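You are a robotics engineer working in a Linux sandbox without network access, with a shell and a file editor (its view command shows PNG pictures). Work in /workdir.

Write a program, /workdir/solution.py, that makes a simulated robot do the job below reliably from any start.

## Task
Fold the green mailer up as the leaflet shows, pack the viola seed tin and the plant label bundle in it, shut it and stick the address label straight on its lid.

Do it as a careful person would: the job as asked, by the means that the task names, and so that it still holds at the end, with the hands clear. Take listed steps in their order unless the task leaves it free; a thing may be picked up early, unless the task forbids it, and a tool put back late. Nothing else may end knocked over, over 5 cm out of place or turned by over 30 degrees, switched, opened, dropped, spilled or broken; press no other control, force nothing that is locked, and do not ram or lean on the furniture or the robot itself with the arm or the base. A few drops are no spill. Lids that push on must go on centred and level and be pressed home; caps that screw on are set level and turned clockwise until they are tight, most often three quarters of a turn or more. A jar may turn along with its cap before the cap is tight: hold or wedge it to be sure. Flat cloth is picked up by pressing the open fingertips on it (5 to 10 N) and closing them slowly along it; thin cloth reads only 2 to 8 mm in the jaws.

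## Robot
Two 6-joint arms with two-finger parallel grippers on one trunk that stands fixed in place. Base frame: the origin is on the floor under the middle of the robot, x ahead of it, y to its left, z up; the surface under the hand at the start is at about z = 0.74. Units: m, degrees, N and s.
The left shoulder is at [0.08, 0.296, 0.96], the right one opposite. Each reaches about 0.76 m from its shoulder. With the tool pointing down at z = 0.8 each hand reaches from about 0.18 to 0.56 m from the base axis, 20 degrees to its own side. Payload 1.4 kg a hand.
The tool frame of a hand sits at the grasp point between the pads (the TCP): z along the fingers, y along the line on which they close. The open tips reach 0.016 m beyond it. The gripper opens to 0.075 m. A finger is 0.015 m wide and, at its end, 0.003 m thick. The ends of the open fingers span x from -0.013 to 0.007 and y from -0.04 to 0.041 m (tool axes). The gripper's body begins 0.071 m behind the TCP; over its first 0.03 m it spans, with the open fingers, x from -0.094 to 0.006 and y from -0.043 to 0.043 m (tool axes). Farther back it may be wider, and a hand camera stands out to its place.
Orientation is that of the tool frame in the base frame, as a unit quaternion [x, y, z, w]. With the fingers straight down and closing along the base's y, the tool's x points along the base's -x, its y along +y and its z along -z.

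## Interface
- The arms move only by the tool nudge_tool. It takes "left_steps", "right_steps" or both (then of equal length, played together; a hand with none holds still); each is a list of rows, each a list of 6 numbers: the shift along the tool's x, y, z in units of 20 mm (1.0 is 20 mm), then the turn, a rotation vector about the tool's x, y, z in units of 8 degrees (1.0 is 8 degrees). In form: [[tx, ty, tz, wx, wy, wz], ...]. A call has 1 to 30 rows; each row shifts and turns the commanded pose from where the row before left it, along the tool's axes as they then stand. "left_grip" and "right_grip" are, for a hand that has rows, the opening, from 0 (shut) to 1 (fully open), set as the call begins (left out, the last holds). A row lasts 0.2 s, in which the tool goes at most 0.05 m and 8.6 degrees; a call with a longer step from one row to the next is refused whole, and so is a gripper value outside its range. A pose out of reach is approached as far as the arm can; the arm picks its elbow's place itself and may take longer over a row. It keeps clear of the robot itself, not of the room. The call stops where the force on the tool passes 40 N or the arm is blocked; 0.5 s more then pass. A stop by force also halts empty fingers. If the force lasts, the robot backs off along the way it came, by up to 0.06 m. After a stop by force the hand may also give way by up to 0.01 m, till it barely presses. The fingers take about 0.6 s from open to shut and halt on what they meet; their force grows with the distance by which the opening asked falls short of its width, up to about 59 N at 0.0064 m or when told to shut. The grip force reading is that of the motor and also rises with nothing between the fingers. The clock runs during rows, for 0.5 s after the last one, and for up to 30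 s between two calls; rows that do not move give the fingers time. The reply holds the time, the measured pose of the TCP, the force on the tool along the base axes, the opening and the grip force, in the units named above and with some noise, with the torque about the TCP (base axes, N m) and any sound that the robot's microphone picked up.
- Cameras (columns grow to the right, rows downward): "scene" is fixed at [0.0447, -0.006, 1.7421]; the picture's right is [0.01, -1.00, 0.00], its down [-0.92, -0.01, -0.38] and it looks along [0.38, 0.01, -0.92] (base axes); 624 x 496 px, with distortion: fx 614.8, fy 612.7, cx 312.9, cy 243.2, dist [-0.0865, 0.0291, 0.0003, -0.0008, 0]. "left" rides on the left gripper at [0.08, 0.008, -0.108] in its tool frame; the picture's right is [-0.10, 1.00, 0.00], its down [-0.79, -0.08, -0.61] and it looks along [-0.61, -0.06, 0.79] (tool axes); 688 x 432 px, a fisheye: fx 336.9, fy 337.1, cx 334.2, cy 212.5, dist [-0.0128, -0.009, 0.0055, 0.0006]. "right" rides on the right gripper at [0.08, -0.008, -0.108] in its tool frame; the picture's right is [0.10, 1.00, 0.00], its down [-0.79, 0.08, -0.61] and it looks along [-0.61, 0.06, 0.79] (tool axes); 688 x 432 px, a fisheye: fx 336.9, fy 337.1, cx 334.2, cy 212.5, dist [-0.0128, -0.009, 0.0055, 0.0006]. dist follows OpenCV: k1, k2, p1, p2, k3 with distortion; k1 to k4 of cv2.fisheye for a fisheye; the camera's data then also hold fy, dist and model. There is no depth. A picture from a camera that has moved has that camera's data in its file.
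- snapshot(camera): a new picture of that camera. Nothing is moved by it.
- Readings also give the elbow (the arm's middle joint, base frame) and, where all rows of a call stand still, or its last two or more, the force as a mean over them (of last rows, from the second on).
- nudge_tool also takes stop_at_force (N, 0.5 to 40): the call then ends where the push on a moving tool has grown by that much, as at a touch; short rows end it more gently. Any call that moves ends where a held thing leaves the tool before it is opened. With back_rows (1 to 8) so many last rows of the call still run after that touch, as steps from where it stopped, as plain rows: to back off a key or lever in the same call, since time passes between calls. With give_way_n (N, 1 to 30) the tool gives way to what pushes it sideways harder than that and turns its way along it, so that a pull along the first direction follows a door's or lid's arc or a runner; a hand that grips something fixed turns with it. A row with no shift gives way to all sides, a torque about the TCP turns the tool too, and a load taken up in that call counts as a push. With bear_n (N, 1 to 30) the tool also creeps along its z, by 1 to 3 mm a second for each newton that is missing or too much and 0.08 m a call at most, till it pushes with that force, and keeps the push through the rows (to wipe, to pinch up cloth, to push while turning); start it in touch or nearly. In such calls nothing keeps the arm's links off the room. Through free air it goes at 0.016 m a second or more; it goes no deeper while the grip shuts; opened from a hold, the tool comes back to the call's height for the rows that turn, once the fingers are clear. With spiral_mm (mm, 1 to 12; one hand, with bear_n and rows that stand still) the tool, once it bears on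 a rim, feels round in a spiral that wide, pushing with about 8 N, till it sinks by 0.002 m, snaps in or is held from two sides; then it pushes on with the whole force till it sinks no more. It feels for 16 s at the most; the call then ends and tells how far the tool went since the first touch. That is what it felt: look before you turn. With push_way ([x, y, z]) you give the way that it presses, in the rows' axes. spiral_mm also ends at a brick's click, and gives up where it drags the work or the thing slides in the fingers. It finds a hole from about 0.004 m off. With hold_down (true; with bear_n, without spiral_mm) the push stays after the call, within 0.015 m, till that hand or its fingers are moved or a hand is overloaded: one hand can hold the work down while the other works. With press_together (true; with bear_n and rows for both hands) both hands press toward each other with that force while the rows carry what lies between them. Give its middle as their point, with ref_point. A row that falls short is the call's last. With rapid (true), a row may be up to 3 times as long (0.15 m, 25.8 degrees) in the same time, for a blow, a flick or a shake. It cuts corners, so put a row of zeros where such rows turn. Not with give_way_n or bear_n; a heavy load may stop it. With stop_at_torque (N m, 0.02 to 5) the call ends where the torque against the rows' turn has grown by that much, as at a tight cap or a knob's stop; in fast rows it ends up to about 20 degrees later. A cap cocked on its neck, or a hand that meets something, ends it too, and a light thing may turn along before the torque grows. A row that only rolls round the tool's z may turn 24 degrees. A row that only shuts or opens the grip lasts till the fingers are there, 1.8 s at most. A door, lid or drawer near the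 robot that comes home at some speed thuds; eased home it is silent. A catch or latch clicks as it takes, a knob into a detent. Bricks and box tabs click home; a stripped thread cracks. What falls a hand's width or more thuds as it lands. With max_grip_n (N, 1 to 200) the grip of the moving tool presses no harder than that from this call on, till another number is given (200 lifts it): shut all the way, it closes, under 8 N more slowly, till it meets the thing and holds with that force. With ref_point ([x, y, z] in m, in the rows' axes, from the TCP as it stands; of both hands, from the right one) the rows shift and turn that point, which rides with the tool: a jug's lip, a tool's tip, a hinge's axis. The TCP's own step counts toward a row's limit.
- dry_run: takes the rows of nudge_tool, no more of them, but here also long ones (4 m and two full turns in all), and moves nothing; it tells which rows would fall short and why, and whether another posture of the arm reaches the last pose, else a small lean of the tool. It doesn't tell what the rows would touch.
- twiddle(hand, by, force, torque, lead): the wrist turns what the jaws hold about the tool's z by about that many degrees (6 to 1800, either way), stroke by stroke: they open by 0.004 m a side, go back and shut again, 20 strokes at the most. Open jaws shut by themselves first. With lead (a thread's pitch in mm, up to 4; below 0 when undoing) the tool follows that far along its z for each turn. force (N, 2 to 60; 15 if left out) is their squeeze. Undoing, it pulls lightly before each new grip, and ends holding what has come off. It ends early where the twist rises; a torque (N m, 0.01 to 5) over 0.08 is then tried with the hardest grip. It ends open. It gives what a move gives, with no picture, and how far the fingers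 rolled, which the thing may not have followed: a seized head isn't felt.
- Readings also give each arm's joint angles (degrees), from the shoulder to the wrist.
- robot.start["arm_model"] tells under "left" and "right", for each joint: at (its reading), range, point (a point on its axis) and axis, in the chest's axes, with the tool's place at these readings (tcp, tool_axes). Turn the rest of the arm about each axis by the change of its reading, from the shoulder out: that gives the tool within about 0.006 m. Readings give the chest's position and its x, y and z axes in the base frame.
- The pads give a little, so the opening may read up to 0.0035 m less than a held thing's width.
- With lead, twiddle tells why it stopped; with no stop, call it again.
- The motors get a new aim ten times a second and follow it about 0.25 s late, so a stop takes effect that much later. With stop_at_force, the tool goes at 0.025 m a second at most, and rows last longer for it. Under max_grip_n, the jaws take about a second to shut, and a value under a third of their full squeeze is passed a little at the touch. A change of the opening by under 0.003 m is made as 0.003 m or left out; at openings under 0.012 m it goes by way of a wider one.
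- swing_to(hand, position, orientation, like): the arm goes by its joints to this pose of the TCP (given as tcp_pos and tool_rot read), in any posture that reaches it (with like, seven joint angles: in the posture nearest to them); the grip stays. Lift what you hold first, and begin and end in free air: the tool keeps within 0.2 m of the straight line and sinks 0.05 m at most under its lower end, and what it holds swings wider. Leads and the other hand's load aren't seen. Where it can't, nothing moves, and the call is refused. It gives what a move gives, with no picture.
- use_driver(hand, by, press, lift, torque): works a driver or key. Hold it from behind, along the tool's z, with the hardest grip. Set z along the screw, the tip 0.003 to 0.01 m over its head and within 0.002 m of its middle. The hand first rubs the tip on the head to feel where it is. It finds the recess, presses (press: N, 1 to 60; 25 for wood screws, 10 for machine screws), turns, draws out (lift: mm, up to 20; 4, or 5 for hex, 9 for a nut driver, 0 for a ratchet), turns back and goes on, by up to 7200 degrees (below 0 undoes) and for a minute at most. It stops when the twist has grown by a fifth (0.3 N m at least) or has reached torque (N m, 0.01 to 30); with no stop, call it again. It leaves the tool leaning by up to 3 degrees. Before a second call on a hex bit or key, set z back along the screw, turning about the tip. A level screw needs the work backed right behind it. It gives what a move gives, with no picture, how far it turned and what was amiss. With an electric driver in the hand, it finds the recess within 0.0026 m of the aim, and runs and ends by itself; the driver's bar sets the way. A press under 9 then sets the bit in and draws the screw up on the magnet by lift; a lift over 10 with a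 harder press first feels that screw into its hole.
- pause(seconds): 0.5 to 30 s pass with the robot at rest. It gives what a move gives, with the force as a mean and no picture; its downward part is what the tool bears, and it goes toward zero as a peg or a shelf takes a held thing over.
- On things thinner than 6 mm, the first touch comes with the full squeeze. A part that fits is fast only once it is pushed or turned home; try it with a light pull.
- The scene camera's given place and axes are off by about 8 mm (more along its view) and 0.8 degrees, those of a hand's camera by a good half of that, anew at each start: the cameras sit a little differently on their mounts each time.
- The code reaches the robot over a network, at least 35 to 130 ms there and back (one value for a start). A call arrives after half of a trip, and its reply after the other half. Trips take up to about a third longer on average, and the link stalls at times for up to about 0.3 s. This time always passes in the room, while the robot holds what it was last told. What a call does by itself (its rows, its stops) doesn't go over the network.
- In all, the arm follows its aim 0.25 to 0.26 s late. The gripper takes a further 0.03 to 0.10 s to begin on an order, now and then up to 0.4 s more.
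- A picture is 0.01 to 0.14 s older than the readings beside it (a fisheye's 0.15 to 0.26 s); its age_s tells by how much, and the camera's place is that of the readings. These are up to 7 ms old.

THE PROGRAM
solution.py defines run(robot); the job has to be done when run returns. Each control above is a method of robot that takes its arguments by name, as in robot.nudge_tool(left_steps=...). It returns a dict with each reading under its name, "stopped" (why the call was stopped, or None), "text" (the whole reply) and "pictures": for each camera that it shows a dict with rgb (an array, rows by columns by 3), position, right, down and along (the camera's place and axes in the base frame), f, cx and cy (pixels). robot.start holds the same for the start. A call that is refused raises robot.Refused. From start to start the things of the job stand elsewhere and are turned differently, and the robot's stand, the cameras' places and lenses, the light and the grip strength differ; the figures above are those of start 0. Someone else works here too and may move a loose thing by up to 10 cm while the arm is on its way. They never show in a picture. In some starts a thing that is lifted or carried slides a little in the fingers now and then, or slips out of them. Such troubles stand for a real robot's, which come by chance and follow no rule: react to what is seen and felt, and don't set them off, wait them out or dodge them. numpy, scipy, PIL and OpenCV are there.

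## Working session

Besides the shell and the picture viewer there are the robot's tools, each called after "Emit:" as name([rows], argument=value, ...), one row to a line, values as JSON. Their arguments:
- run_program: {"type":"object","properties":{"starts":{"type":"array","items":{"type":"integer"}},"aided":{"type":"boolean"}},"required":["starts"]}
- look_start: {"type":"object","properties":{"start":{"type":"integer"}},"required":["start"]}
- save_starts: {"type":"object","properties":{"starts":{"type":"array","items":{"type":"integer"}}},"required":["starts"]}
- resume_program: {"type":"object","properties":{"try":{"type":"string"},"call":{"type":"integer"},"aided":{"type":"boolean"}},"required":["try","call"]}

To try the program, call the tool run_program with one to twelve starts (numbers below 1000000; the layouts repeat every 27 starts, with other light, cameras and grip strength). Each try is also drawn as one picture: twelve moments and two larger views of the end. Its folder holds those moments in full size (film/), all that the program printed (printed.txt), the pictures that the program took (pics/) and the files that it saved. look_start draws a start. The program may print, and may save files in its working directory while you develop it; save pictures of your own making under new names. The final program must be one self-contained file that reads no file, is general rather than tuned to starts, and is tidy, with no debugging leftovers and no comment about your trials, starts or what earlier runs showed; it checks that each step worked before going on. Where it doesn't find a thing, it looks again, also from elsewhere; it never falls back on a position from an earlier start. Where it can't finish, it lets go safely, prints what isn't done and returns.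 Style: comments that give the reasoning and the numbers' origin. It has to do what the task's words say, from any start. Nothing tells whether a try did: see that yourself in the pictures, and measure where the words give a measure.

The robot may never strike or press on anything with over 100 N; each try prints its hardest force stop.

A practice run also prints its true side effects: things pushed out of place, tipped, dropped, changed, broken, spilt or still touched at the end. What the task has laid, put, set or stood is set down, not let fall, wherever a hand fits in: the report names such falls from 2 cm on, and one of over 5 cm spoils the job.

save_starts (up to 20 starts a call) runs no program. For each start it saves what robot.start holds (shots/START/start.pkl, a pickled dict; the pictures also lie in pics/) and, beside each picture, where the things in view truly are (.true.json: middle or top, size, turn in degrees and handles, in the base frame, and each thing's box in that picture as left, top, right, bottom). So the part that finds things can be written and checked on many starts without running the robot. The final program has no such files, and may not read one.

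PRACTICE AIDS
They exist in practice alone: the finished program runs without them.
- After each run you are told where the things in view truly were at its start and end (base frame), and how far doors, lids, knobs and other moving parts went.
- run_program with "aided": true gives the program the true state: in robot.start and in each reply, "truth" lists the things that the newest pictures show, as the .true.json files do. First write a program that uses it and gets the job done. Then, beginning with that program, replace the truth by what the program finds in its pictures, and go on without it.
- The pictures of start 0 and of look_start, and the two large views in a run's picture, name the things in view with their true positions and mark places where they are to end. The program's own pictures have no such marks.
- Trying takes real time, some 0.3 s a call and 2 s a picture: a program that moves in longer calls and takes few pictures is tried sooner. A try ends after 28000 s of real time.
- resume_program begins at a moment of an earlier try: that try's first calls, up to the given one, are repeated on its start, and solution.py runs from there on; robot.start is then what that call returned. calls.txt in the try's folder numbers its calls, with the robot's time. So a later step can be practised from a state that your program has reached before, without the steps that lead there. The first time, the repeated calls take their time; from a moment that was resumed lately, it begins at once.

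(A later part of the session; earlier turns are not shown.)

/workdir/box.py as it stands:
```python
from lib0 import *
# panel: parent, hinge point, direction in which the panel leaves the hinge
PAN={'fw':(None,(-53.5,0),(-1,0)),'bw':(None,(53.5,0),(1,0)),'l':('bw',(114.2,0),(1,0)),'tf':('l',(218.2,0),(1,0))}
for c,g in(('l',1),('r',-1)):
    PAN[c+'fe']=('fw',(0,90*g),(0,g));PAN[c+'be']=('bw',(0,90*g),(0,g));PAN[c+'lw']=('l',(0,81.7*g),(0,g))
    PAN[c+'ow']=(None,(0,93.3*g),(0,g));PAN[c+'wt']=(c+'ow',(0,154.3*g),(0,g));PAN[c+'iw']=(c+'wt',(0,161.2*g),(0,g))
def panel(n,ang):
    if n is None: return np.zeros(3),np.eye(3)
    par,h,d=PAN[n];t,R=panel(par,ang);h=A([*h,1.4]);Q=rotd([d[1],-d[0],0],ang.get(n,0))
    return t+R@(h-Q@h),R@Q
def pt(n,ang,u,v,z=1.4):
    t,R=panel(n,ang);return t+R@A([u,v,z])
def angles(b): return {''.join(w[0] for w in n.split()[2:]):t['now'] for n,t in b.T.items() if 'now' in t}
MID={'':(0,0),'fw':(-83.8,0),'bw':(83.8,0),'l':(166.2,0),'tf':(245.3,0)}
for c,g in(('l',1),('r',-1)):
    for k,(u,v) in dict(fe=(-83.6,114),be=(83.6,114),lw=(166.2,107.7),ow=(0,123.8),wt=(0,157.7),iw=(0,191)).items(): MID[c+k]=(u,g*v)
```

```bash
cd /workdir && ls && cat solution.py && wc -l src/*.py main.py && cat mk.sh && cat harness.py
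```

```text
__pycache__
box.py
br.sh
cal1.py
cal2.py
cal3.py
cmd.py
d1.py
d2.py
dev.py
ed.py
exp
fit0.py
fm.py
fr.py
fr2.py
g1.py
g10.py
g11.py
g12.py
g13.py
g14.py
g15.py
g16.py
g17.py
g18.py
g19.py
g2.py
g20.py
g21.py
g22.py
g3.py
g4.py
g5.py
g6.py
g7.py
g8.py
g9.py
geo.py
geo2.py
hand.py
harness.py
ko.py
ko2.py
last.sh
lg.sh
lib0.py
lib1.py
m1.py
m2.py
m3.py
m4.py
m5.py
main.py
mk.sh
mont.py
old
pics
pipe.py
pl.py
pl2.py
pl3.py
pv.py
reh.py
runs
shots
show.py
solution.py
src
start0
sv.py
sv1.py
sv2.py
sv3.py
sv4.py
sv5.py
t1.py
t2.py
t3.py
t4.py
t5.py
tc.py
tk.py
tk1.py
ts.py
tv.py
tv2.py
v
vu.py
import sys;sys.path.insert(0,'/workdir')
from harness import *
def run(robot): full(robot,troubles=2)
   189 src/1_base.py
   215 src/2_vision.py
   221 src/3_arm.py
   289 src/4_rig.py
    90 src/5_watch.py
   154 src/6_survey.py
   425 src/7_fold.py
   204 src/8_pack.py
    72 src/9_label.py
   227 src/A_job.py
  2086 main.py
  4172 total
cat /workdir/src/*.py > /workdir/main.py
"dev harness: logging, checkpoints, truth"
import sys,os,pickle,time,traceback,numpy as np
sys.path.insert(0,'/workdir')
import main
from main import *
np.set_printoptions(suppress=True,linewidth=200,precision=1)
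SHORT={'fw':'front','bw':'back','l':'lid','tf':'tuck'}
for c,s in(('l',''),('r','_r')):
    for k,v in dict(fe='front_ear',be='back_ear',lw='wing',ow='outer',wt='top',iw='inner').items(): SHORT[c+k]=v+s
LONG={v:k for k,v in SHORT.items()}
import box
MID={SHORT.get(k,'floor'):v for k,v in box.MID.items()}
def brief(an,low=2.5): return ' '.join(f'{LONG[k]}={v:.0f}' for k,v in an.items() if abs(v)>=low)
class Spy:
    def __init__(s,robot):
        s.robot=robot;s.start=robot.start;s.Refused=robot.Refused;s.n=0;s.T={};s.age={};s.f=open('log.txt','w');s.logs=[];s.upd(robot.start);s.clock=0;s.looks=[]
    def say(s,*a): print(*a,file=s.f,flush=True)
    def upd(s,r):
        for t in r.get('truth',[]): s.T[t['name']]=t;s.age[t['name']]=s.n
    def __getattr__(s,name):
        def f(**k):
            try: r=getattr(s.robot,name)(**k)
            except s.robot.Refused as e: s.n+=1;s.say('  ! refused',s.n,name,str(e)[:150]);raise
            s.n+=1
            if name=='snapshot': s.upd(r)
            s.clock=r.get('clock',s.clock)
            for l in r['text'].split('\n'):
                if any(w in l for w in('heard','reach','short','stopped','leant','thud')): s.say('  !',s.n,l[:130])
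            s.logs.append((name,k,{a:b for a,b in r.items() if a!='pictures'},s.n));return r
        return f
    def mailer(s,prior,age=3):
        "true mailer from the middles of its panels; unseen creases keep the prior"
        an=dict(prior.angles);obs={};known=set()
        for n,t in s.T.items():
            if s.n-s.age[n]<age and n.startswith('green mailer') and 'inside' not in n and 'centre' in t:
                k=SHORT.get(''.join(w[0] for w in n.split()[2:]),'floor');obs[k]=np.array(t['centre'])*1000
                if 'now' in t: an[k]=t['now'];known.add(k)
        if len(obs)<2: return prior,known
        free=[k for k in CREASES if k not in known];a0=np.array([an[k] for k in free],float)
        def res(x):
            a=dict(an,**dict(zip(free,x[3:])));o,R=flat_frame(*x[:3])
            return np.r_[np.concatenate([R@spot(k,*MID[k],**a)+o-p for k,p in obs.items()]),(x[3:]-a0)*0.01]
        x=least_squares(res,np.r_[prior.pose,a0]).x
        return Mailer(x[:3],dict(an,**dict(zip(free,x[3:])))),known
def slim(p):
    "a picture small enough to keep"
    q=Picture.__new__(Picture);q.__dict__.update({k:v for k,v in p.__dict__.items() if k in('focal','middle','fisheye','lens','eye','axes','told','table_colour')})
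    return dict(q.__dict__,raw=cv2.imencode('.png',p.raw)[1],arm=p.arm.name if p.arm else None)
def unslim(d):
    p=Picture(dict(f=d['focal'][0],fy=d['focal'][1],cx=d['middle'][0],cy=d['middle'][1],model='fisheye' if d['fisheye'] else '',dist=d['lens'],position=d['eye']/1000,right=d['axes'][:,0],down=d['axes'][:,1],along=d['axes'][:,2],rgb=cv2.imdecode(d['raw'],1)),d['table_colour'])
    p.raw=cv2.imdecode(d['raw'],1);p.arm=d['arm'];return p
def dev(cls,cheat=True,marks=True):
    class Dev(cls):
        def picture(s,camera,shot=None):
            shot=shot or s.call('snapshot',camera=camera)['pictures'][camera]
            p=super().picture(camera,shot);p.raw=shot['rgb'];return p
        def true(s,age=3):
            s.truth,s.known=s.robot.mailer(getattr(s,'truth',s.mailer),age);return s.truth
        def track(s,pictures,spans,unsure):
            true=s.true(3);prior=s.mailer;t=time.time()
            m=true if cheat else super().track(pictures,spans,unsure)
            s.robot.looks.append(dict(n=s.robot.n,pictures=[slim(p) for p in pictures],spans=spans,prior=(prior.pose,prior.angles),true=(true.pose,true.angles),known=s.known,got=(m.pose,m.angles),locked=set(s.locked)))
            if not hasattr(s,'bias'): s.bias=m.pose-true.pose
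            e=m.pose-true.pose-s.bias;bad=' '.join(f'{LONG[k]}={m.angles[k]:.0f}({true.angles[k]:.0f})' for k in CREASES if k in s.known and k not in s.locked and abs(m.angles[k]-true.angles[k])>6)
            s.robot.say(s.robot.n,'LOOK',np.round(m.pose).astype(int),s.changed(m.angles),*(['POSE',e] if norm(e*[1,1,2])>3.5 else []),*(['ERR',bad] if bad else []),*([f'ex {x:.2f}'] if (x:=explained(m,pictures))<0.85 else []))
            return m
        def true_frame(s,name,z=TABLE_Z):
            t=s.robot.T[name];c=np.array(t['centre'])*1000
            return flat_frame(c[0],c[1],t['yaw']+(0 if t['size'][0]>t['size'][1] else 90),z)
        def tell(s,*names):
            o,ax=s.true().frame
            for n in names:
                t=s.robot.T[n];s.robot.say('     ',n,(np.array(t['centre'])*1000-o)@ax,'yaw',round(t['yaw']-s.truth.pose[2],1),'tilt',t['tilt'],'age',s.robot.n-s.robot.age[n])
        def changed(s,an):
            old=getattr(s,'said',{});new={k:v for k,v in an.items() if abs(v-old.get(k,0))>=2.5};s.said={**old,**new}
            return brief(new,0)
        def mark(s,tag):
            if not marks: return
            s.robot.snapshot(camera='scene');t=s.true(1);b=getattr(s,'bias',np.zeros(3));d=s.mailer.frame[1].T@(t.frame[0]+b*[1,1,0]-s.mailer.frame[0])
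            hands=' '.join(f"{a.name[0].upper()}{np.round(s.at(a)).astype(int)}{np.round(s.at(a)-s.aimed_at(a)).astype(int)}g{a.gap:.1f}" for a in s.arms if s.at(a)[1]<185 or s.at(a)[2]<100)
            s.robot.say(s.robot.n,' ',tag,s.changed({k:t.angles[k] for k in s.known}),'| d',np.round(d[:2]),round(t.pose[2]+b[2]-s.mailer.pose[2]),hands)
    return Dev
def save(job,name):
    d={k:v for k,v in job.__dict__.items() if k!='robot' and not callable(v)}
    pickle.dump((d,job.robot.n),open(f'{name}.ck','wb'));job.robot.say('== checkpoint',name,'call',job.robot.n,'clock',job.robot.clock)
def load(cls,robot,f):
    import glob
    job=cls.__new__(cls);d,n=pickle.load(open(glob.glob(f)[0],'rb'));job.__dict__.update(d);job.robot=robot;robot.n=n;return job
def guard(spy,f):
    try: f()
    except Exception: spy.say(traceback.format_exc()[-700:])
    finally: pickle.dump(spy.logs,open('logs.pkl','wb'));pickle.dump(spy.looks,open('looks.pkl','wb'))
LACKS=['card','path','floor']+[a+b for a in 'LR' for b in('j0','j1','j2','j3','j4','j5','chest','room','edge')]
def lacks(n,i):
    names=['card','floor']+[a+b for a in 'LR' for b in('j0','j1','j2','j3','j4','j5','chest','room','motor','lid','edge') if b!='lid' or len(n.lacks)>22]
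    return ' '.join(f'{k}={v:.0f}' for k,v in zip(names,n.lacks[:,i]) if v>=1.5)
class Stop(Exception): pass
def devjob(marks=True,until=None,troubles=99):
    class J(dev(Job,False,marks)):
        def planned(s,n,pose,x):
            if n is None: s.robot.say('   plan ->',pose,*(['for',x] if norm(pose-x) else []))
            elif n.costs(pose[None],x)[0]>4: s.robot.say('   plan',pose.round(),lacks(n,0))
        def attempt(s,title,*a,**k):
            i=len(s.done)
            if until is not None and i>until: raise Stop
            if i: save(s,f's{i}',title)
            return super().attempt(title,*a,**k)
        def report(s,text):
            s.robot.say(s.robot.n,'TROUBLE',text);print(s.robot.n,text);s.ntroubles=getattr(s,'ntroubles',0)+1
            if s.ntroubles>troubles: raise Stop
    return J
def save(job,name,title=''):
    d={k:v for k,v in job.__dict__.items() if k not in('robot','ntroubles') and not callable(v)}
    d['pictures']=d.get('pictures',[])[:1]
    pickle.dump((d,job.robot.n),open(f'{name}.ck','wb'));job.robot.say('==',name,title,'call',job.robot.n,'clock',job.robot.clock)
def guard(spy,f):
    try: f()
    except Stop: pass
    except Exception: spy.say(traceback.format_exc()[-700:]);print('CRASH')
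    finally: pickle.dump(spy.logs,open('logs.pkl','wb'));pickle.dump(spy.looks,open('looks.pkl','wb'))
def full(robot,ck=None,**k):
    spy=Spy(robot);J=devjob(**k)
    def f():
        j=load(J,spy,f'/workdir/runs/{ck[0]}*/{ck[1]}.ck') if ck else J(spy)
        j.finish()
    guard(spy,f)
```

```bash
cd /workdir && cat src/3_arm.py src/4_rig.py
```

```text
# ---------------------------------------------------------------------------- the arms

# From robot.start['arm_model']: a turret, three pitch joints, a swing out of the arm's plane
# and a roll. Counted as below, both arms are the same.
SHOULDER, UPPER_ARM, FOREARM, WRIST = 20.0, 264.0, 252.4, 73.9
ELBOW_KINK = np.radians(13.76)  # the elbow's reading when the arm is straight
WRIST_TO_TCP = vec(44, 0, 166.4)
JOINT_LOW = np.radians([-146, -86, 18, -86.5, -86.5, -116.5])
JOINT_HIGH = np.radians([146, 116, 173, 86.5, 86.5, 116.5])
# Measured by pressing on the table and by reversing: the joints' stiffness (N mm a radian), how
# far weight pulls each past its aim and how far friction leaves it behind.
JOINT_STIFFNESS = 1000 * vec(64, 64, 64, 16, 10, 7.7)
JOINT_SAG = np.radians([0, 0.18, 0.22, -0.1, 0, 0])
JOINT_LAG = np.radians([0.23, 0.25, 0.57, 0.58, 0.45, 0.35])
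SHOULDER_LAG = np.radians(0.0008)  # more per mm of lever of elbow, wrist and hand together

TIP = vec(-3, 0, 15.5)  # between the ends of the fingers, in tool axes
OPEN = 75.0
# The hand's bulk as balls, in tool axes with their radii: body, wrist and camera.
HAND_BALLS = np.array([[-65, 0, -95, 42], [-20, 0, -95, 42], [-44, 0, -160, 33], [88, 0, -118, 25]])
MOTOR_RADIUS = 30
FINGER_BALLS = [(-3, 1, 10, 7), (-17, 4, -24, 17)]  # y is counted from the pad
# The robot keeps a fatter hull than that off its own trunk. These balls fit where dry runs fall short.
GUARD_BALLS = np.array([[85, 0, -115, 33], [-53, 0, -50, 87], [-33, 0, 0, 63], [-47, 0, -169, 50]])


def linkage(q):
    """The TCP, the tool's axes, and a point and the axis of each joint, from the arm's base."""
    turret = rotation(Z * q[0])
    upper, fore, wrist = (turret @ rotation(Y * a) for a in (q[1], q[1] + q[2] - ELBOW_KINK, q[1] + q[2] + q[3]))
    tool = wrist @ rotation(-X * q[4]) @ rotation(Z * q[5])
    points = np.cumsum([0 * X, SHOULDER * turret[:, 0], UPPER_ARM * upper[:, 2], FOREARM * fore[:, 2],
                        WRIST * wrist[:, 2], 0 * X], 0)
    axes = np.array([Z, turret[:, 1], turret[:, 1], turret[:, 1], -wrist[:, 0], tool[:, 2]])
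    return points[-1] + tool @ WRIST_TO_TCP, tool, points, axes


def posture(tcp, tool):
    """The inverse of linkage with the elbow up, for one pose or many. Too far a pose gives an
    elbow angle below the straight arm's."""
    centre = tcp - tool @ WRIST_TO_TCP
    turret = np.arctan2(centre[..., 1], centre[..., 0])
    outward = np.stack([np.cos(turret), np.sin(turret), 0 * turret], -1)
    sideways = np.cross(Z, outward)
    x, y, z = np.moveaxis(tool, -1, 0)
    pitch = np.arctan2((z * outward).sum(-1), z[..., 2]) % (2 * np.pi)
    swing = np.arcsin(np.clip((z * sideways).sum(-1), -1, 1))
    swing_axis = -np.cos(pitch)[..., None] * outward + np.sin(pitch)[..., None] * Z
    roll = np.arctan2((y * swing_axis).sum(-1), -(x * swing_axis).sum(-1))
    out, up = norm(centre[..., :2]) - SHOULDER - WRIST * np.sin(pitch), centre[..., 2] - WRIST * np.cos(pitch)
    cosine = (out ** 2 + up ** 2 - UPPER_ARM ** 2 - FOREARM ** 2) / (2 * UPPER_ARM * FOREARM)
    bend = np.arccos(np.clip(cosine, -1, 1))
    shoulder = np.arctan2(out, up) - np.arctan2(FOREARM * np.sin(bend), UPPER_ARM + FOREARM * np.cos(bend))
    elbow = bend + ELBOW_KINK
    return np.stack([turret, shoulder, elbow - 2 * np.maximum(cosine - 1, 0), pitch - shoulder - elbow, swing, roll], -1)


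def leeway(q):
    """Degrees from the nearer end of each joint's range."""
    return np.degrees(np.minimum(q - JOINT_LOW, JOINT_HIGH - q))


def chest_guards(tcp, tool):
    return tcp + GUARD_BALLS[:, :3] @ tool.T


# A step of a path: the fingertips' place, the tool's axes, the force they are to exert and the
# number of rows. What is left out stays as it was.
To = namedtuple('To', 'point turn push rows', defaults=(None,) * 4)


class Arm:
    """One arm: its calibration, its readings, and the commands that get its fingertips to a place."""

    # Spreads of the calibration's unknowns, from the robot's description: six joint offsets,
    # then shift and turn of the arm's base and of the camera on its mount (mm and radians).
    DOUBT = np.repeat([0.05, 0.05, 5, 0.015, 4, 0.01], 3)

    def __init__(self, name, start):
        self.name, self.suffix = name, '' if name == 'left' else '_r'
        self.mirror = np.eye(3) if name == 'left' else MIRROR
        joints = 1000 * (np.array(start['arm_model'][name]['point']) + start['chest position'])
        self.base = vec(*joints[0, :2], joints[1, 2])
        self.errors = np.zeros(18)
        self.read(start)
        tcp, tool = self.reading
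        eye, axes = Picture(start['pictures'][name], np.ones(3)).told
        self.mount = tool.T @ (eye - tcp), tool.T @ axes
        self.resync()

    def own(self, name):
        """The panel of that name on this arm's side."""
        return name + self.suffix if name + self.suffix in PANELS else name

    def read(self, reply):
        self.reading = (1000 * np.array(reply[self.name + '_tcp_pos']),
                        Rotation.from_quat(reply[self.name + '_tool_rot']).as_matrix())
        self.q = posture(self.reading[0] - self.base, self.reading[1])
        self.force = np.array(reply[self.name + '_force'])
        self.gap = 1000 * reply[self.name + '_finger_gap']

    def resync(self, sent=None):
        """Aim at where the hand is. After a stop the robot's command is that pose too."""
        self.sent, self.aim_q, self.aim = sent or self.reading, self.q, self.true_pose(self.q)
        self.push, self.heading = np.zeros(3), np.zeros(6)

    def told_pose(self, q):
        tcp, tool = linkage(q)[:2]
        return self.base + tcp, tool

    def true_pose(self, q, errors=None):
        errors = self.errors if errors is None else errors
        tcp, tool = linkage(q + errors[:6])[:2]
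        tilt = rotation(errors[9:12])
        return self.base + errors[6:9] + tilt @ tcp, tilt @ tool

    def true_camera(self, q, errors=None):
        errors = self.errors if errors is None else errors
        tcp, tool = self.true_pose(q, errors)
        return tcp + tool @ (self.mount[0] + errors[12:15]), tool @ rotation(errors[15:]) @ self.mount[1]

    def motor(self, tcp, tool):
        """The middle of the motor that stands out from the wrist, away from the shoulder."""
        centre = tcp - tool @ WRIST_TO_TCP
        return centre + 70 * unit(np.cross(tool[..., 2], np.cross(Z, centre - self.base)))

    def balls(self, q):
        """The hand's balls in the room, then those of the wrist's motor and of the forearm."""
        tcp, tool = self.true_pose(q)
        forearm = self.base + np.linspace(*linkage(q + self.errors[:6])[2][2:4], 4)
        return (np.vstack([tcp + HAND_BALLS[:, :3] @ tool.T, self.motor(tcp, tool), forearm]),
                np.r_[HAND_BALLS[:, 3], MOTOR_RADIUS, np.full(4, 36)])

    def chest_room(self, guards):
        """From the guard balls to the trunk's beam and to this arm's own column on it."""
        def corner(out, up):
            return np.hypot(np.maximum(out, 0), np.maximum(up, 0)) + np.minimum(np.maximum(out, up), 0)

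        beam = corner(guards[..., 0] - 152, guards[..., 2] - 846)
        column = corner(norm(guards[..., :2] - self.base[:2]) - 42, guards[..., 2] - 988)
        return (np.minimum(beam, column) - GUARD_BALLS[:, 3]).min(-1)

    def joints_at(self, step, frame, tip=TIP):
        """The joints for a step of a path, whether or not they are within their range."""
        end, tool, _ = self.goal(step, frame, self.mirror @ tip)
        return self.joints_for(end - tool @ self.mirror @ tip, tool)

    def joints_of(self, picture):
        """The joints' readings at a picture, which follow from its camera's told place."""
        tool = picture.told[1] @ self.mount[1].T
        return posture(picture.told[0] - tool @ self.mount[0] - self.base, tool)

    def joints_for(self, tcp, tool):
        tilt = rotation(self.errors[9:12])
        return posture((tcp - self.base - self.errors[6:9]) @ tilt, tilt.T @ tool) - self.errors[:6]

    def deflection(self, q, push, tip):
        """How far beyond q the soft joints must be asked to go for that push. A hand that trails
        its command by some 150 mm counts as blocked, so far out the push is cut short."""
        tcp, tool, points, axes = linkage(q + self.errors[:6])
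        levers = np.cross(axes, tcp + tool @ tip - points)
        change = levers @ push / JOINT_STIFFNESS
        return change * 125 / max(125, norm(change @ levers))

    def solve(self, point, tool, tip, push):
        """Joints that put the tip on the point. At their ends and at the trunk the tool's attitude gives way."""
        def crowding(q):
            return max(0, 8 - self.chest_room(chest_guards(*self.told_pose(q + self.deflection(q, push, tip)))))

        def misses(q):
            tcp, turned = self.true_pose(q)
            return np.r_[tcp + turned @ tip - point, 10 * rotvec_of(turned @ tool.T), crowding(q) / 3]

        q = self.joints_for(point - tool @ tip, tool)
        if leeway(q).min() > 0 and not crowding(q):
            return q
        best = least_squares(misses, np.clip(q, JOINT_LOW + 0.01, JOINT_HIGH - 0.01), bounds=(JOINT_LOW, JOINT_HIGH),
                             ftol=1e-4)
        if norm(best.fun[:3]) > 5:
            raise Trouble(f'the {self.name} hand cannot reach that far')
        return best.x

    def command(self, q, push, tip):
        """The pose to ask for so that the joints come to rest at q and exert that push."""
        self.heading = np.clip(self.heading + (q - self.aim_q) / np.radians(0.15), -1, 1)
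        self.aim_q = q
        tcp, tool, points, _ = linkage(q)
        levers = norm(np.array([points[2], points[3], tcp - tool @ vec(44, 0, 100)])[:, :2] - points[1, :2]).sum()
        lag = JOINT_LAG + np.eye(6)[1] * SHOULDER_LAG * levers
        return self.told_pose(np.clip(q - JOINT_SAG + lag * self.heading + self.deflection(q, push, tip),
                                      JOINT_LOW - 0.015, JOINT_HIGH + 0.015))

    def goal(self, step, frame, tip):
        """The tip's place, the tool's axes and the push at the end of a step, in the base frame."""
        origin, axes = frame[0], frame[1] @ self.mirror
        return (self.aim[0] + self.aim[1] @ tip if step.point is None else origin + axes @ step.point,
                self.aim[1] if step.turn is None else axes @ step.turn @ self.mirror,
                self.push if step.push is None else axes @ (step.push * np.ones(3)))

    def plan(self, steps, frame, tip, stride):
        """One command a row. The tip goes straight; the attitude goes the way of the joints."""
        tip, commands = self.mirror @ tip, []
        for step in steps:
            start, q0, push0 = self.aim[0] + self.aim[1] @ tip, self.aim_q, self.push
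            end, tool, push = self.goal(step, frame, tip)
            q1 = self.solve(end, tool, tip, push)
            rows = step.rows or int(np.ceil(max(norm(end - start) / stride, np.degrees(abs(q1 - q0).max()) / 8,
                                                norm(rotvec_of(tool @ self.aim[1].T)) / np.radians(6.5),
                                                norm(push - push0) / 5, 1) - 1e-6))
            for t in np.arange(1, rows + 1) / rows:
                force = push0 + t * (push - push0)
                q = q1 if t == 1 else self.solve(start + t * (end - start), self.true_pose(q0 + t * (q1 - q0))[1], tip, force)
                commands.append(self.command(q, force, tip))
            self.aim, self.push = (end - tool @ tip, tool), push
        return commands

    def local(self, pose, frame, tip):
        axes = frame[1] @ self.mirror
        return (pose[0] + pose[1] @ self.mirror @ tip - frame[0]) @ axes, axes.T @ pose[1] @ self.mirror


# ---------------------------------------------------------------------------- moving and looking

class Rig:
    """The two arms and three cameras, and what is known of the mailer."""

    def __init__(self, robot):
        self.robot = robot
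        self.left, self.right = self.arms = Arm('left', robot.start), Arm('right', robot.start)
        self.scene_error = np.zeros(6)
        self.table_colours = {}
        self.mailer = None
        self.sounds = ''

    def call(self, control, **arguments):
        try:
            reply = getattr(self.robot, control)(**arguments)
        except self.robot.Refused as refusal:
            raise Trouble(f'{control} was refused: {refusal}') from refusal
        if 'left_tcp_pos' in reply:
            for arm in self.arms:
                arm.read(reply)
            self.sounds += ' '.join(re.findall('heard: (.*)', reply['text'])) + ' '
        return reply

    def other(self, arm):
        return self.right if arm is self.left else self.left

    def settle(self, arm):
        """Rows are relative, so the robot's command has to be known: this sets it to where the hand is."""
        arm.resync()
        self.call('swing_to', hand=arm.name, position=(arm.sent[0] / 1000).tolist(),
                  orientation=Rotation.from_matrix(arm.sent[1]).as_quat().tolist())

    def move(self, paths, frame=None, tip=TIP, stride=20, gap=None, squeeze=200, still=0):
        """Play a path for one arm or for both, in the mailer's frame unless another is given."""
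        plans = {arm: arm.plan(steps or [To()], frame or self.mailer.frame, tip, stride) for arm, steps in paths.items()}
        length = max(map(len, plans.values())) + still
        queue = [{arm: plan[min(i, len(plan) - 1)] for arm, plan in plans.items()} for i in range(length)]
        options = {} if gap is None else {arm.name + '_grip': gap / OPEN for arm in paths}
        # Lifting the limit on the squeeze while opening jerks what is held, so it is only set to close.
        if gap is not None and all(gap <= max(arm.gap, 0) for arm in paths):
            options['max_grip_n'] = squeeze
        stops = 0
        while queue:
            rows, sources, poses = self.rows_for(queue)
            reply = self.call('nudge_tool', **options, **{arm.name + '_steps': rows[arm] for arm in rows})
            if reply['stopped']:
                stops += 1
                row = self.after_stop(reply['stopped'], paths, stops)
                # A stop takes the push out of both hands, so both are sent their commands again.
                queue = [{**{arm: arm.sent for arm in self.arms}, **entry} for entry in queue[sources[min(row, len(sources)) - 1]:]]
                for arm in self.arms:
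                    arm.sent = arm.reading
            else:
                queue, options = queue[sources[self.rows_done(reply['text'], poses) - 1] + 1:], {}

    def after_stop(self, reason, moving, stops):
        """The row to go on from, if the stop was harmless: card that only shifted in the jaws, or a
        single jolt to the hand that holds the mailer."""
        where = re.search(r'row (\d+) \((left|right) hand\): the (held thing left|force)', reason)
        if where:
            arm = getattr(self, where.group(2))
            if (arm not in moving and stops < 2) if where.group(3) == 'force' else (arm.gap > 0.8 and stops < 5):
                return int(where.group(1))
        for arm in self.arms:
            arm.resync()
        raise Trouble('a move ' + reason.split(';')[0])

    def rows_done(self, text, poses):
        """A row that falls short ends the call, and the command stays where that row got to. With
        the soft joints' long way to a push, a little short only means a little less force."""
        shortfalls = re.findall(r'(left|right) hand out of reach.*?row (\d+).*?short by ([\d.]+) m', text)
        done = min([int(row) for _, row, _ in shortfalls] + [len(commands) - 1 for commands in poses.values()])
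        for arm, commands in poses.items():
            short = sum(1000 * float(metres) for name, _, metres in shortfalls if name == arm.name)
            (tcp0, tool0), (tcp1, tool1) = commands[done - 1:done + 1]
            share = max(0, 1 - short / (norm(tcp1 - tcp0) + 1e-9))
            arm.sent = tcp0 + share * (tcp1 - tcp0), tool0 @ rotation(share * rotvec_of(tool0.T @ tool1))
        if any(float(metres) > 0.025 for _, _, metres in shortfalls):
            raise Trouble('a move fell short')
        return done

    @staticmethod
    def rows_for(queue):
        """As much of the queue as fits in one call: the rows, the entry that each comes from, and
        the commanded poses before and after each."""
        rows, sources, poses = {arm: [] for arm in queue[0]}, [], {arm: [arm.sent] for arm in queue[0]}
        for i, entry in enumerate(queue):
            changes = {arm: (tcp - arm.sent[0], rotvec_of(arm.sent[1].T @ tool)) for arm, (tcp, tool) in entry.items()}
            # A row may go 50 mm and 8.6 degrees, and a call may have 30 rows.
            count = 1 + int(max(max(norm(shift) / 49, np.degrees(norm(turn)) / 8.5) for shift, turn in changes.values()))
            if len(sources) + count > 30:
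                break
            for arm, (shift, turn) in changes.items():
                for _ in range(count):
                    tcp, tool = poses[arm][-1]
                    rows[arm].append((np.r_[shift @ tool / 20, np.degrees(turn) / 8] / count).tolist())
                    poses[arm].append((tcp + shift / count, tool @ rotation(turn / count)))
                arm.sent = entry[arm]
            sources += [i] * count
        return rows, sources, poses

    def go(self, arm, *steps, **options):
        self.move({arm: steps}, **options)

    def check(self, ok, complaint):
        if not ok:
            raise Trouble(complaint)

    def pinch(self, arm, squeeze, *steps, between=(1, 6.5), frame=None):
        """Shut the jaws, which takes a second under a limit. One layer of card reads 2 to 3.5 mm."""
        self.go(arm, *steps, frame=frame, gap=0, squeeze=squeeze, still=2 if steps else 5)
        self.mark('pinched')
        self.check(between[0] < arm.gap < between[1], f'the {arm.name} jaws shut on {arm.gap:.1f} mm')

    def hold_still(self, arm, seconds):
        """Give the crease in these jaws time to set."""
        self.mark('top')
        self.check(arm.gap > 1, f'the card slipped from the {arm.name} jaws')
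        self.wait(seconds)

    def wait(self, seconds):
        self.call('pause', seconds=seconds)

    def mark(self, tag):
        pass

    def at(self, arm, tip=TIP, frame=None):
        """Where the fingertips are, in the arm's own mirrored frame."""
        return arm.local(arm.true_pose(arm.q), frame or self.mailer.frame, tip)[0]

    def aimed_at(self, arm, tip=TIP, frame=None):
        return arm.local(arm.aim, frame or self.mailer.frame, tip)[0]

    def picture(self, camera, shot=None):
        picture = Picture(shot or self.call('snapshot', camera=camera)['pictures'][camera], self.table_colours.get(camera))
        picture.arm = {arm.name: arm for arm in self.arms}.get(camera)
        self.place_camera(picture)
        return picture

    def camera_of(self, picture, errors):
        if picture.arm:
            return picture.arm.true_camera(picture.arm.joints_of(picture), errors)
        return picture.told[0] + errors[:3], rotation(errors[3:]) @ picture.told[1]

    def place_camera(self, picture):
        picture.eye, picture.axes = self.camera_of(picture, picture.arm.errors if picture.arm else self.scene_error)

    # ------------------------------------------------------------------------ calibration

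    def park(self, *arms):
        """Out to the side and above everything on the table."""
        self.move({arm: [To(vec(260, 340, 190), leaning(5, 0))] for arm in arms}, frame=flat_frame(0, 0, 0), stride=45)

    def find_blank(self):
        """From the scene camera, and once more with the arms out of its way if that is unclear."""
        for attempt in range(3):
            try:
                picture = self.picture('scene')
                poses = grid(np.arange(180, 580, 14), np.arange(-320, 321, 14), np.arange(-55, 56, 5))
                mailer, score = search_pose(Mailer((0, 0, 0)), [picture], poses)
                if score > 0.45:
                    self.mailer = fit_mailer(mailer, [picture], (20, 20, 8), {}, (0.1, 0.01), (20, 12, 8, 5, 3), True).mailer
                    return picture
            except Trouble:
                pass
            self.move({arm: [To(vec(260 - 60 * attempt, 380 + 50 * attempt, 200), leaning(5, 10))] for arm in self.arms},
                      frame=flat_frame(0, 0, 0), stride=45)
        raise Trouble('the flat mailer was not found')

    def camera_slopes(self, arm, q):
        """How the hand camera's place depends on the calibration's unknowns, each scaled by its spread."""
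        eye, axes = arm.true_camera(q)
        moved = [arm.true_camera(q, arm.errors + 0.01 * change) for change in np.diag(Arm.DOUBT)]
        return 100 * np.array([np.r_[e - eye, 250 * rotvec_of(a @ axes.T)] for e, a in moved]).T

    def calibration_postures(self, arm, lens, count=11):
        """Postures that see much of the blank's outline and together tell most about the arm."""
        rng, (origin, axes) = np.random.default_rng(0), self.mailer.frame
        corners = self.mailer.edges[:, :, 0].reshape(-1, 3)
        corners = corners[norm(corners - origin) > 120]
        candidates = []
        for _ in range(3000):
            tool = leaning(rng.uniform(-10, 45), rng.uniform(-50, 20), rng.uniform(-120, 120))
            tool = axes @ arm.mirror @ tool @ arm.mirror
            q = arm.joints_for(origin + axes @ arm.mirror @ rng.uniform((-60, -30, 110), (130, 130, 170)), tool)
            if tool[2, 2] > -0.6 or leeway(q).min() < 11.5:
                continue
            lens.eye, lens.axes = arm.true_camera(q)
            pixels = lens.pixels(corners)
            # The hand fills the picture's lower part, and the chest plate reaches out to x = 110.
            seen = (abs(pixels[:, 0] - lens.middle[0]) < 290) & (pixels[:, 1] > 20) & (pixels[:, 1] < 300)
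            if seen.mean() > 0.6 and min(lens.eye[0], arm.true_pose(q)[0][0] - 130 * tool[0, 2]) > 215 and len(candidates) < 120:
                candidates.append((q, self.camera_slopes(arm, q)))
        chosen, known = [], np.eye(18)
        while candidates and len(chosen) < count:
            q, slopes = candidates.pop(np.argmax([np.linalg.slogdet(known + s.T @ s)[1] for _, s in candidates]))
            known += slopes.T @ slopes
            chosen.append(q)
        route = [arm.q]
        while chosen:
            route.append(chosen.pop(np.argmin([abs(q - route[-1]).max() for q in chosen])))
        return route[1:]

    def sight(self, picture, doubt):
        """The camera's place in the blank's frame as this picture tells it, and its weights; or None."""
        self.place_camera(picture)
        reaches = [r for r in (40, 30, 20, 14, 10, 7, 5, 3, 2, 2) if r <= 8 * doubt]
        fit = fit_mailer(self.mailer, [picture], (1e-3,) * 3, {}, (4 * doubt, doubt), reaches, True)
        eye, axes = picture.eye + fit.cameras[0, :3], rotation(np.radians(fit.cameras[0, 3:])) @ picture.axes
        match = match_edges(self.mailer, picture, eye, axes)
        fits = (abs(match.gap) < 2 * edge_noise(match, picture))[match.firm]
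        if fits.sum() < 120 or fits.mean() < 0.7:
            return None
        # A hand rests about 0.6 mm and 0.15 degrees off any calibration.
        spread = np.linalg.inv(fit.weight[3:, 3:]) + np.diag(np.repeat([0.6, 0.15], 3) ** 2) * (picture.arm is not None)
        origin, turn = self.mailer.frame
        return picture, (eye - origin) @ turn, turn.T @ axes, np.linalg.cholesky(np.linalg.inv(spread)).T

    def adjust(self, sights):
        """The errors of both arms and of the scene camera, and the blank's pose, that fit all sights."""
        doubt = np.r_[Arm.DOUBT, Arm.DOUBT, np.repeat([10, 0.012], 3), 100, 100, 20]
        slots = {self.left: slice(0, 18), self.right: slice(18, 36), None: slice(36, 42)}
        centre = np.r_[np.zeros(42), self.mailer.pose]
        unknowns = np.r_[self.left.errors, self.right.errors, self.scene_error, self.mailer.pose]

        def miss(sight, values):
            picture, eye, axes, weights = sight
            origin, turn = flat_frame(*values[42:])
            expected = self.camera_of(picture, values[slots[picture.arm]])
            return weights @ np.r_[expected[0] - origin - turn @ eye, np.degrees(rotvec_of(expected[1] @ (turn @ axes).T))]

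        for round_ in range(3):
            weight, pull = np.eye(45), (unknowns - centre) / doubt
            for sight in sights:
                now, slope = miss(sight, unknowns), np.zeros((6, 45))
                for k in np.r_[slots[sight[0].arm], 42:45]:
                    slope[:, k] = 1000 * (miss(sight, unknowns + np.eye(45)[k] * doubt / 1000) - now)
                trust = 1 / (1 + now @ now / 30) if round_ else 1
                weight += trust * slope.T @ slope
                pull += trust * slope.T @ now
            unknowns -= doubt * np.linalg.solve(weight, pull)
        self.left.errors, self.right.errors, self.scene_error = (unknowns[s] for s in slots.values())
        self.mailer = Mailer(unknowns[42:])
        return np.array([norm(miss(sight, unknowns)) for sight in sights])

    def calibrate(self):
        """The hands are some degrees and so a centimetre or two from where they read. The flat
        blank is a target of known shape: each hand looks at it from many postures."""
        for arm in self.arms:
            self.settle(arm)
        for _ in range(3):
            pictures = [self.find_blank()]
            self.table_colours['scene'] = pictures[0].table_colour
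            self.park(*self.arms)
            pictures.append(self.picture('scene'))
            sights = list(filter(None, [self.sight(p, 5) for p in pictures]))
            for arm in self.arms:
                lens = Picture(self.robot.start['pictures'][arm.name], np.ones(3))
                for i, q in enumerate(self.calibration_postures(arm, lens)):
                    # By the joints' readings, so that the path does not change as the calibration grows.
                    arm.aim = arm.true_pose(arm.aim_q)
                    tcp, tool = arm.true_pose(q)
                    self.go(arm, To(arm.mirror @ tcp, arm.mirror @ tool @ arm.mirror), frame=flat_frame(0, 0, 0, 0),
                            tip=0 * TIP, stride=45, gap=OPEN, still=1)
                    pictures.append(self.picture(arm.name))
                    sights += filter(None, [self.sight(pictures[-1], 5)])
                    if i in (0, 3):
                        self.adjust(sights)
                    if i % 4 == 1:  # the arm now hides another part of the table
                        pictures.append(self.picture('scene'))
                self.table_colours[arm.name] = np.median([p.table_colour for p in pictures if p.arm is arm], 0)
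                arm.aim = arm.true_pose(arm.aim_q)
                self.park(arm)
                pictures.append(self.picture('scene'))
                self.adjust(sights)
            sights = list(filter(None, [self.sight(p, 1) for p in pictures]))
            misses = self.adjust(sights)
            for arm in self.arms:
                arm.aim = arm.true_pose(arm.aim_q)
            for picture in pictures:
                self.place_camera(picture)
            # Sights that disagree mean that the blank was moved meanwhile.
            agreeing = [sight[0].arm for sight, miss in zip(sights, misses) if miss < 7]
            if min(map(agreeing.count, self.arms)) >= 8 and agreeing.count(None) >= 3:
                return pictures
        raise Trouble('the arms could not be calibrated on the blank')
```

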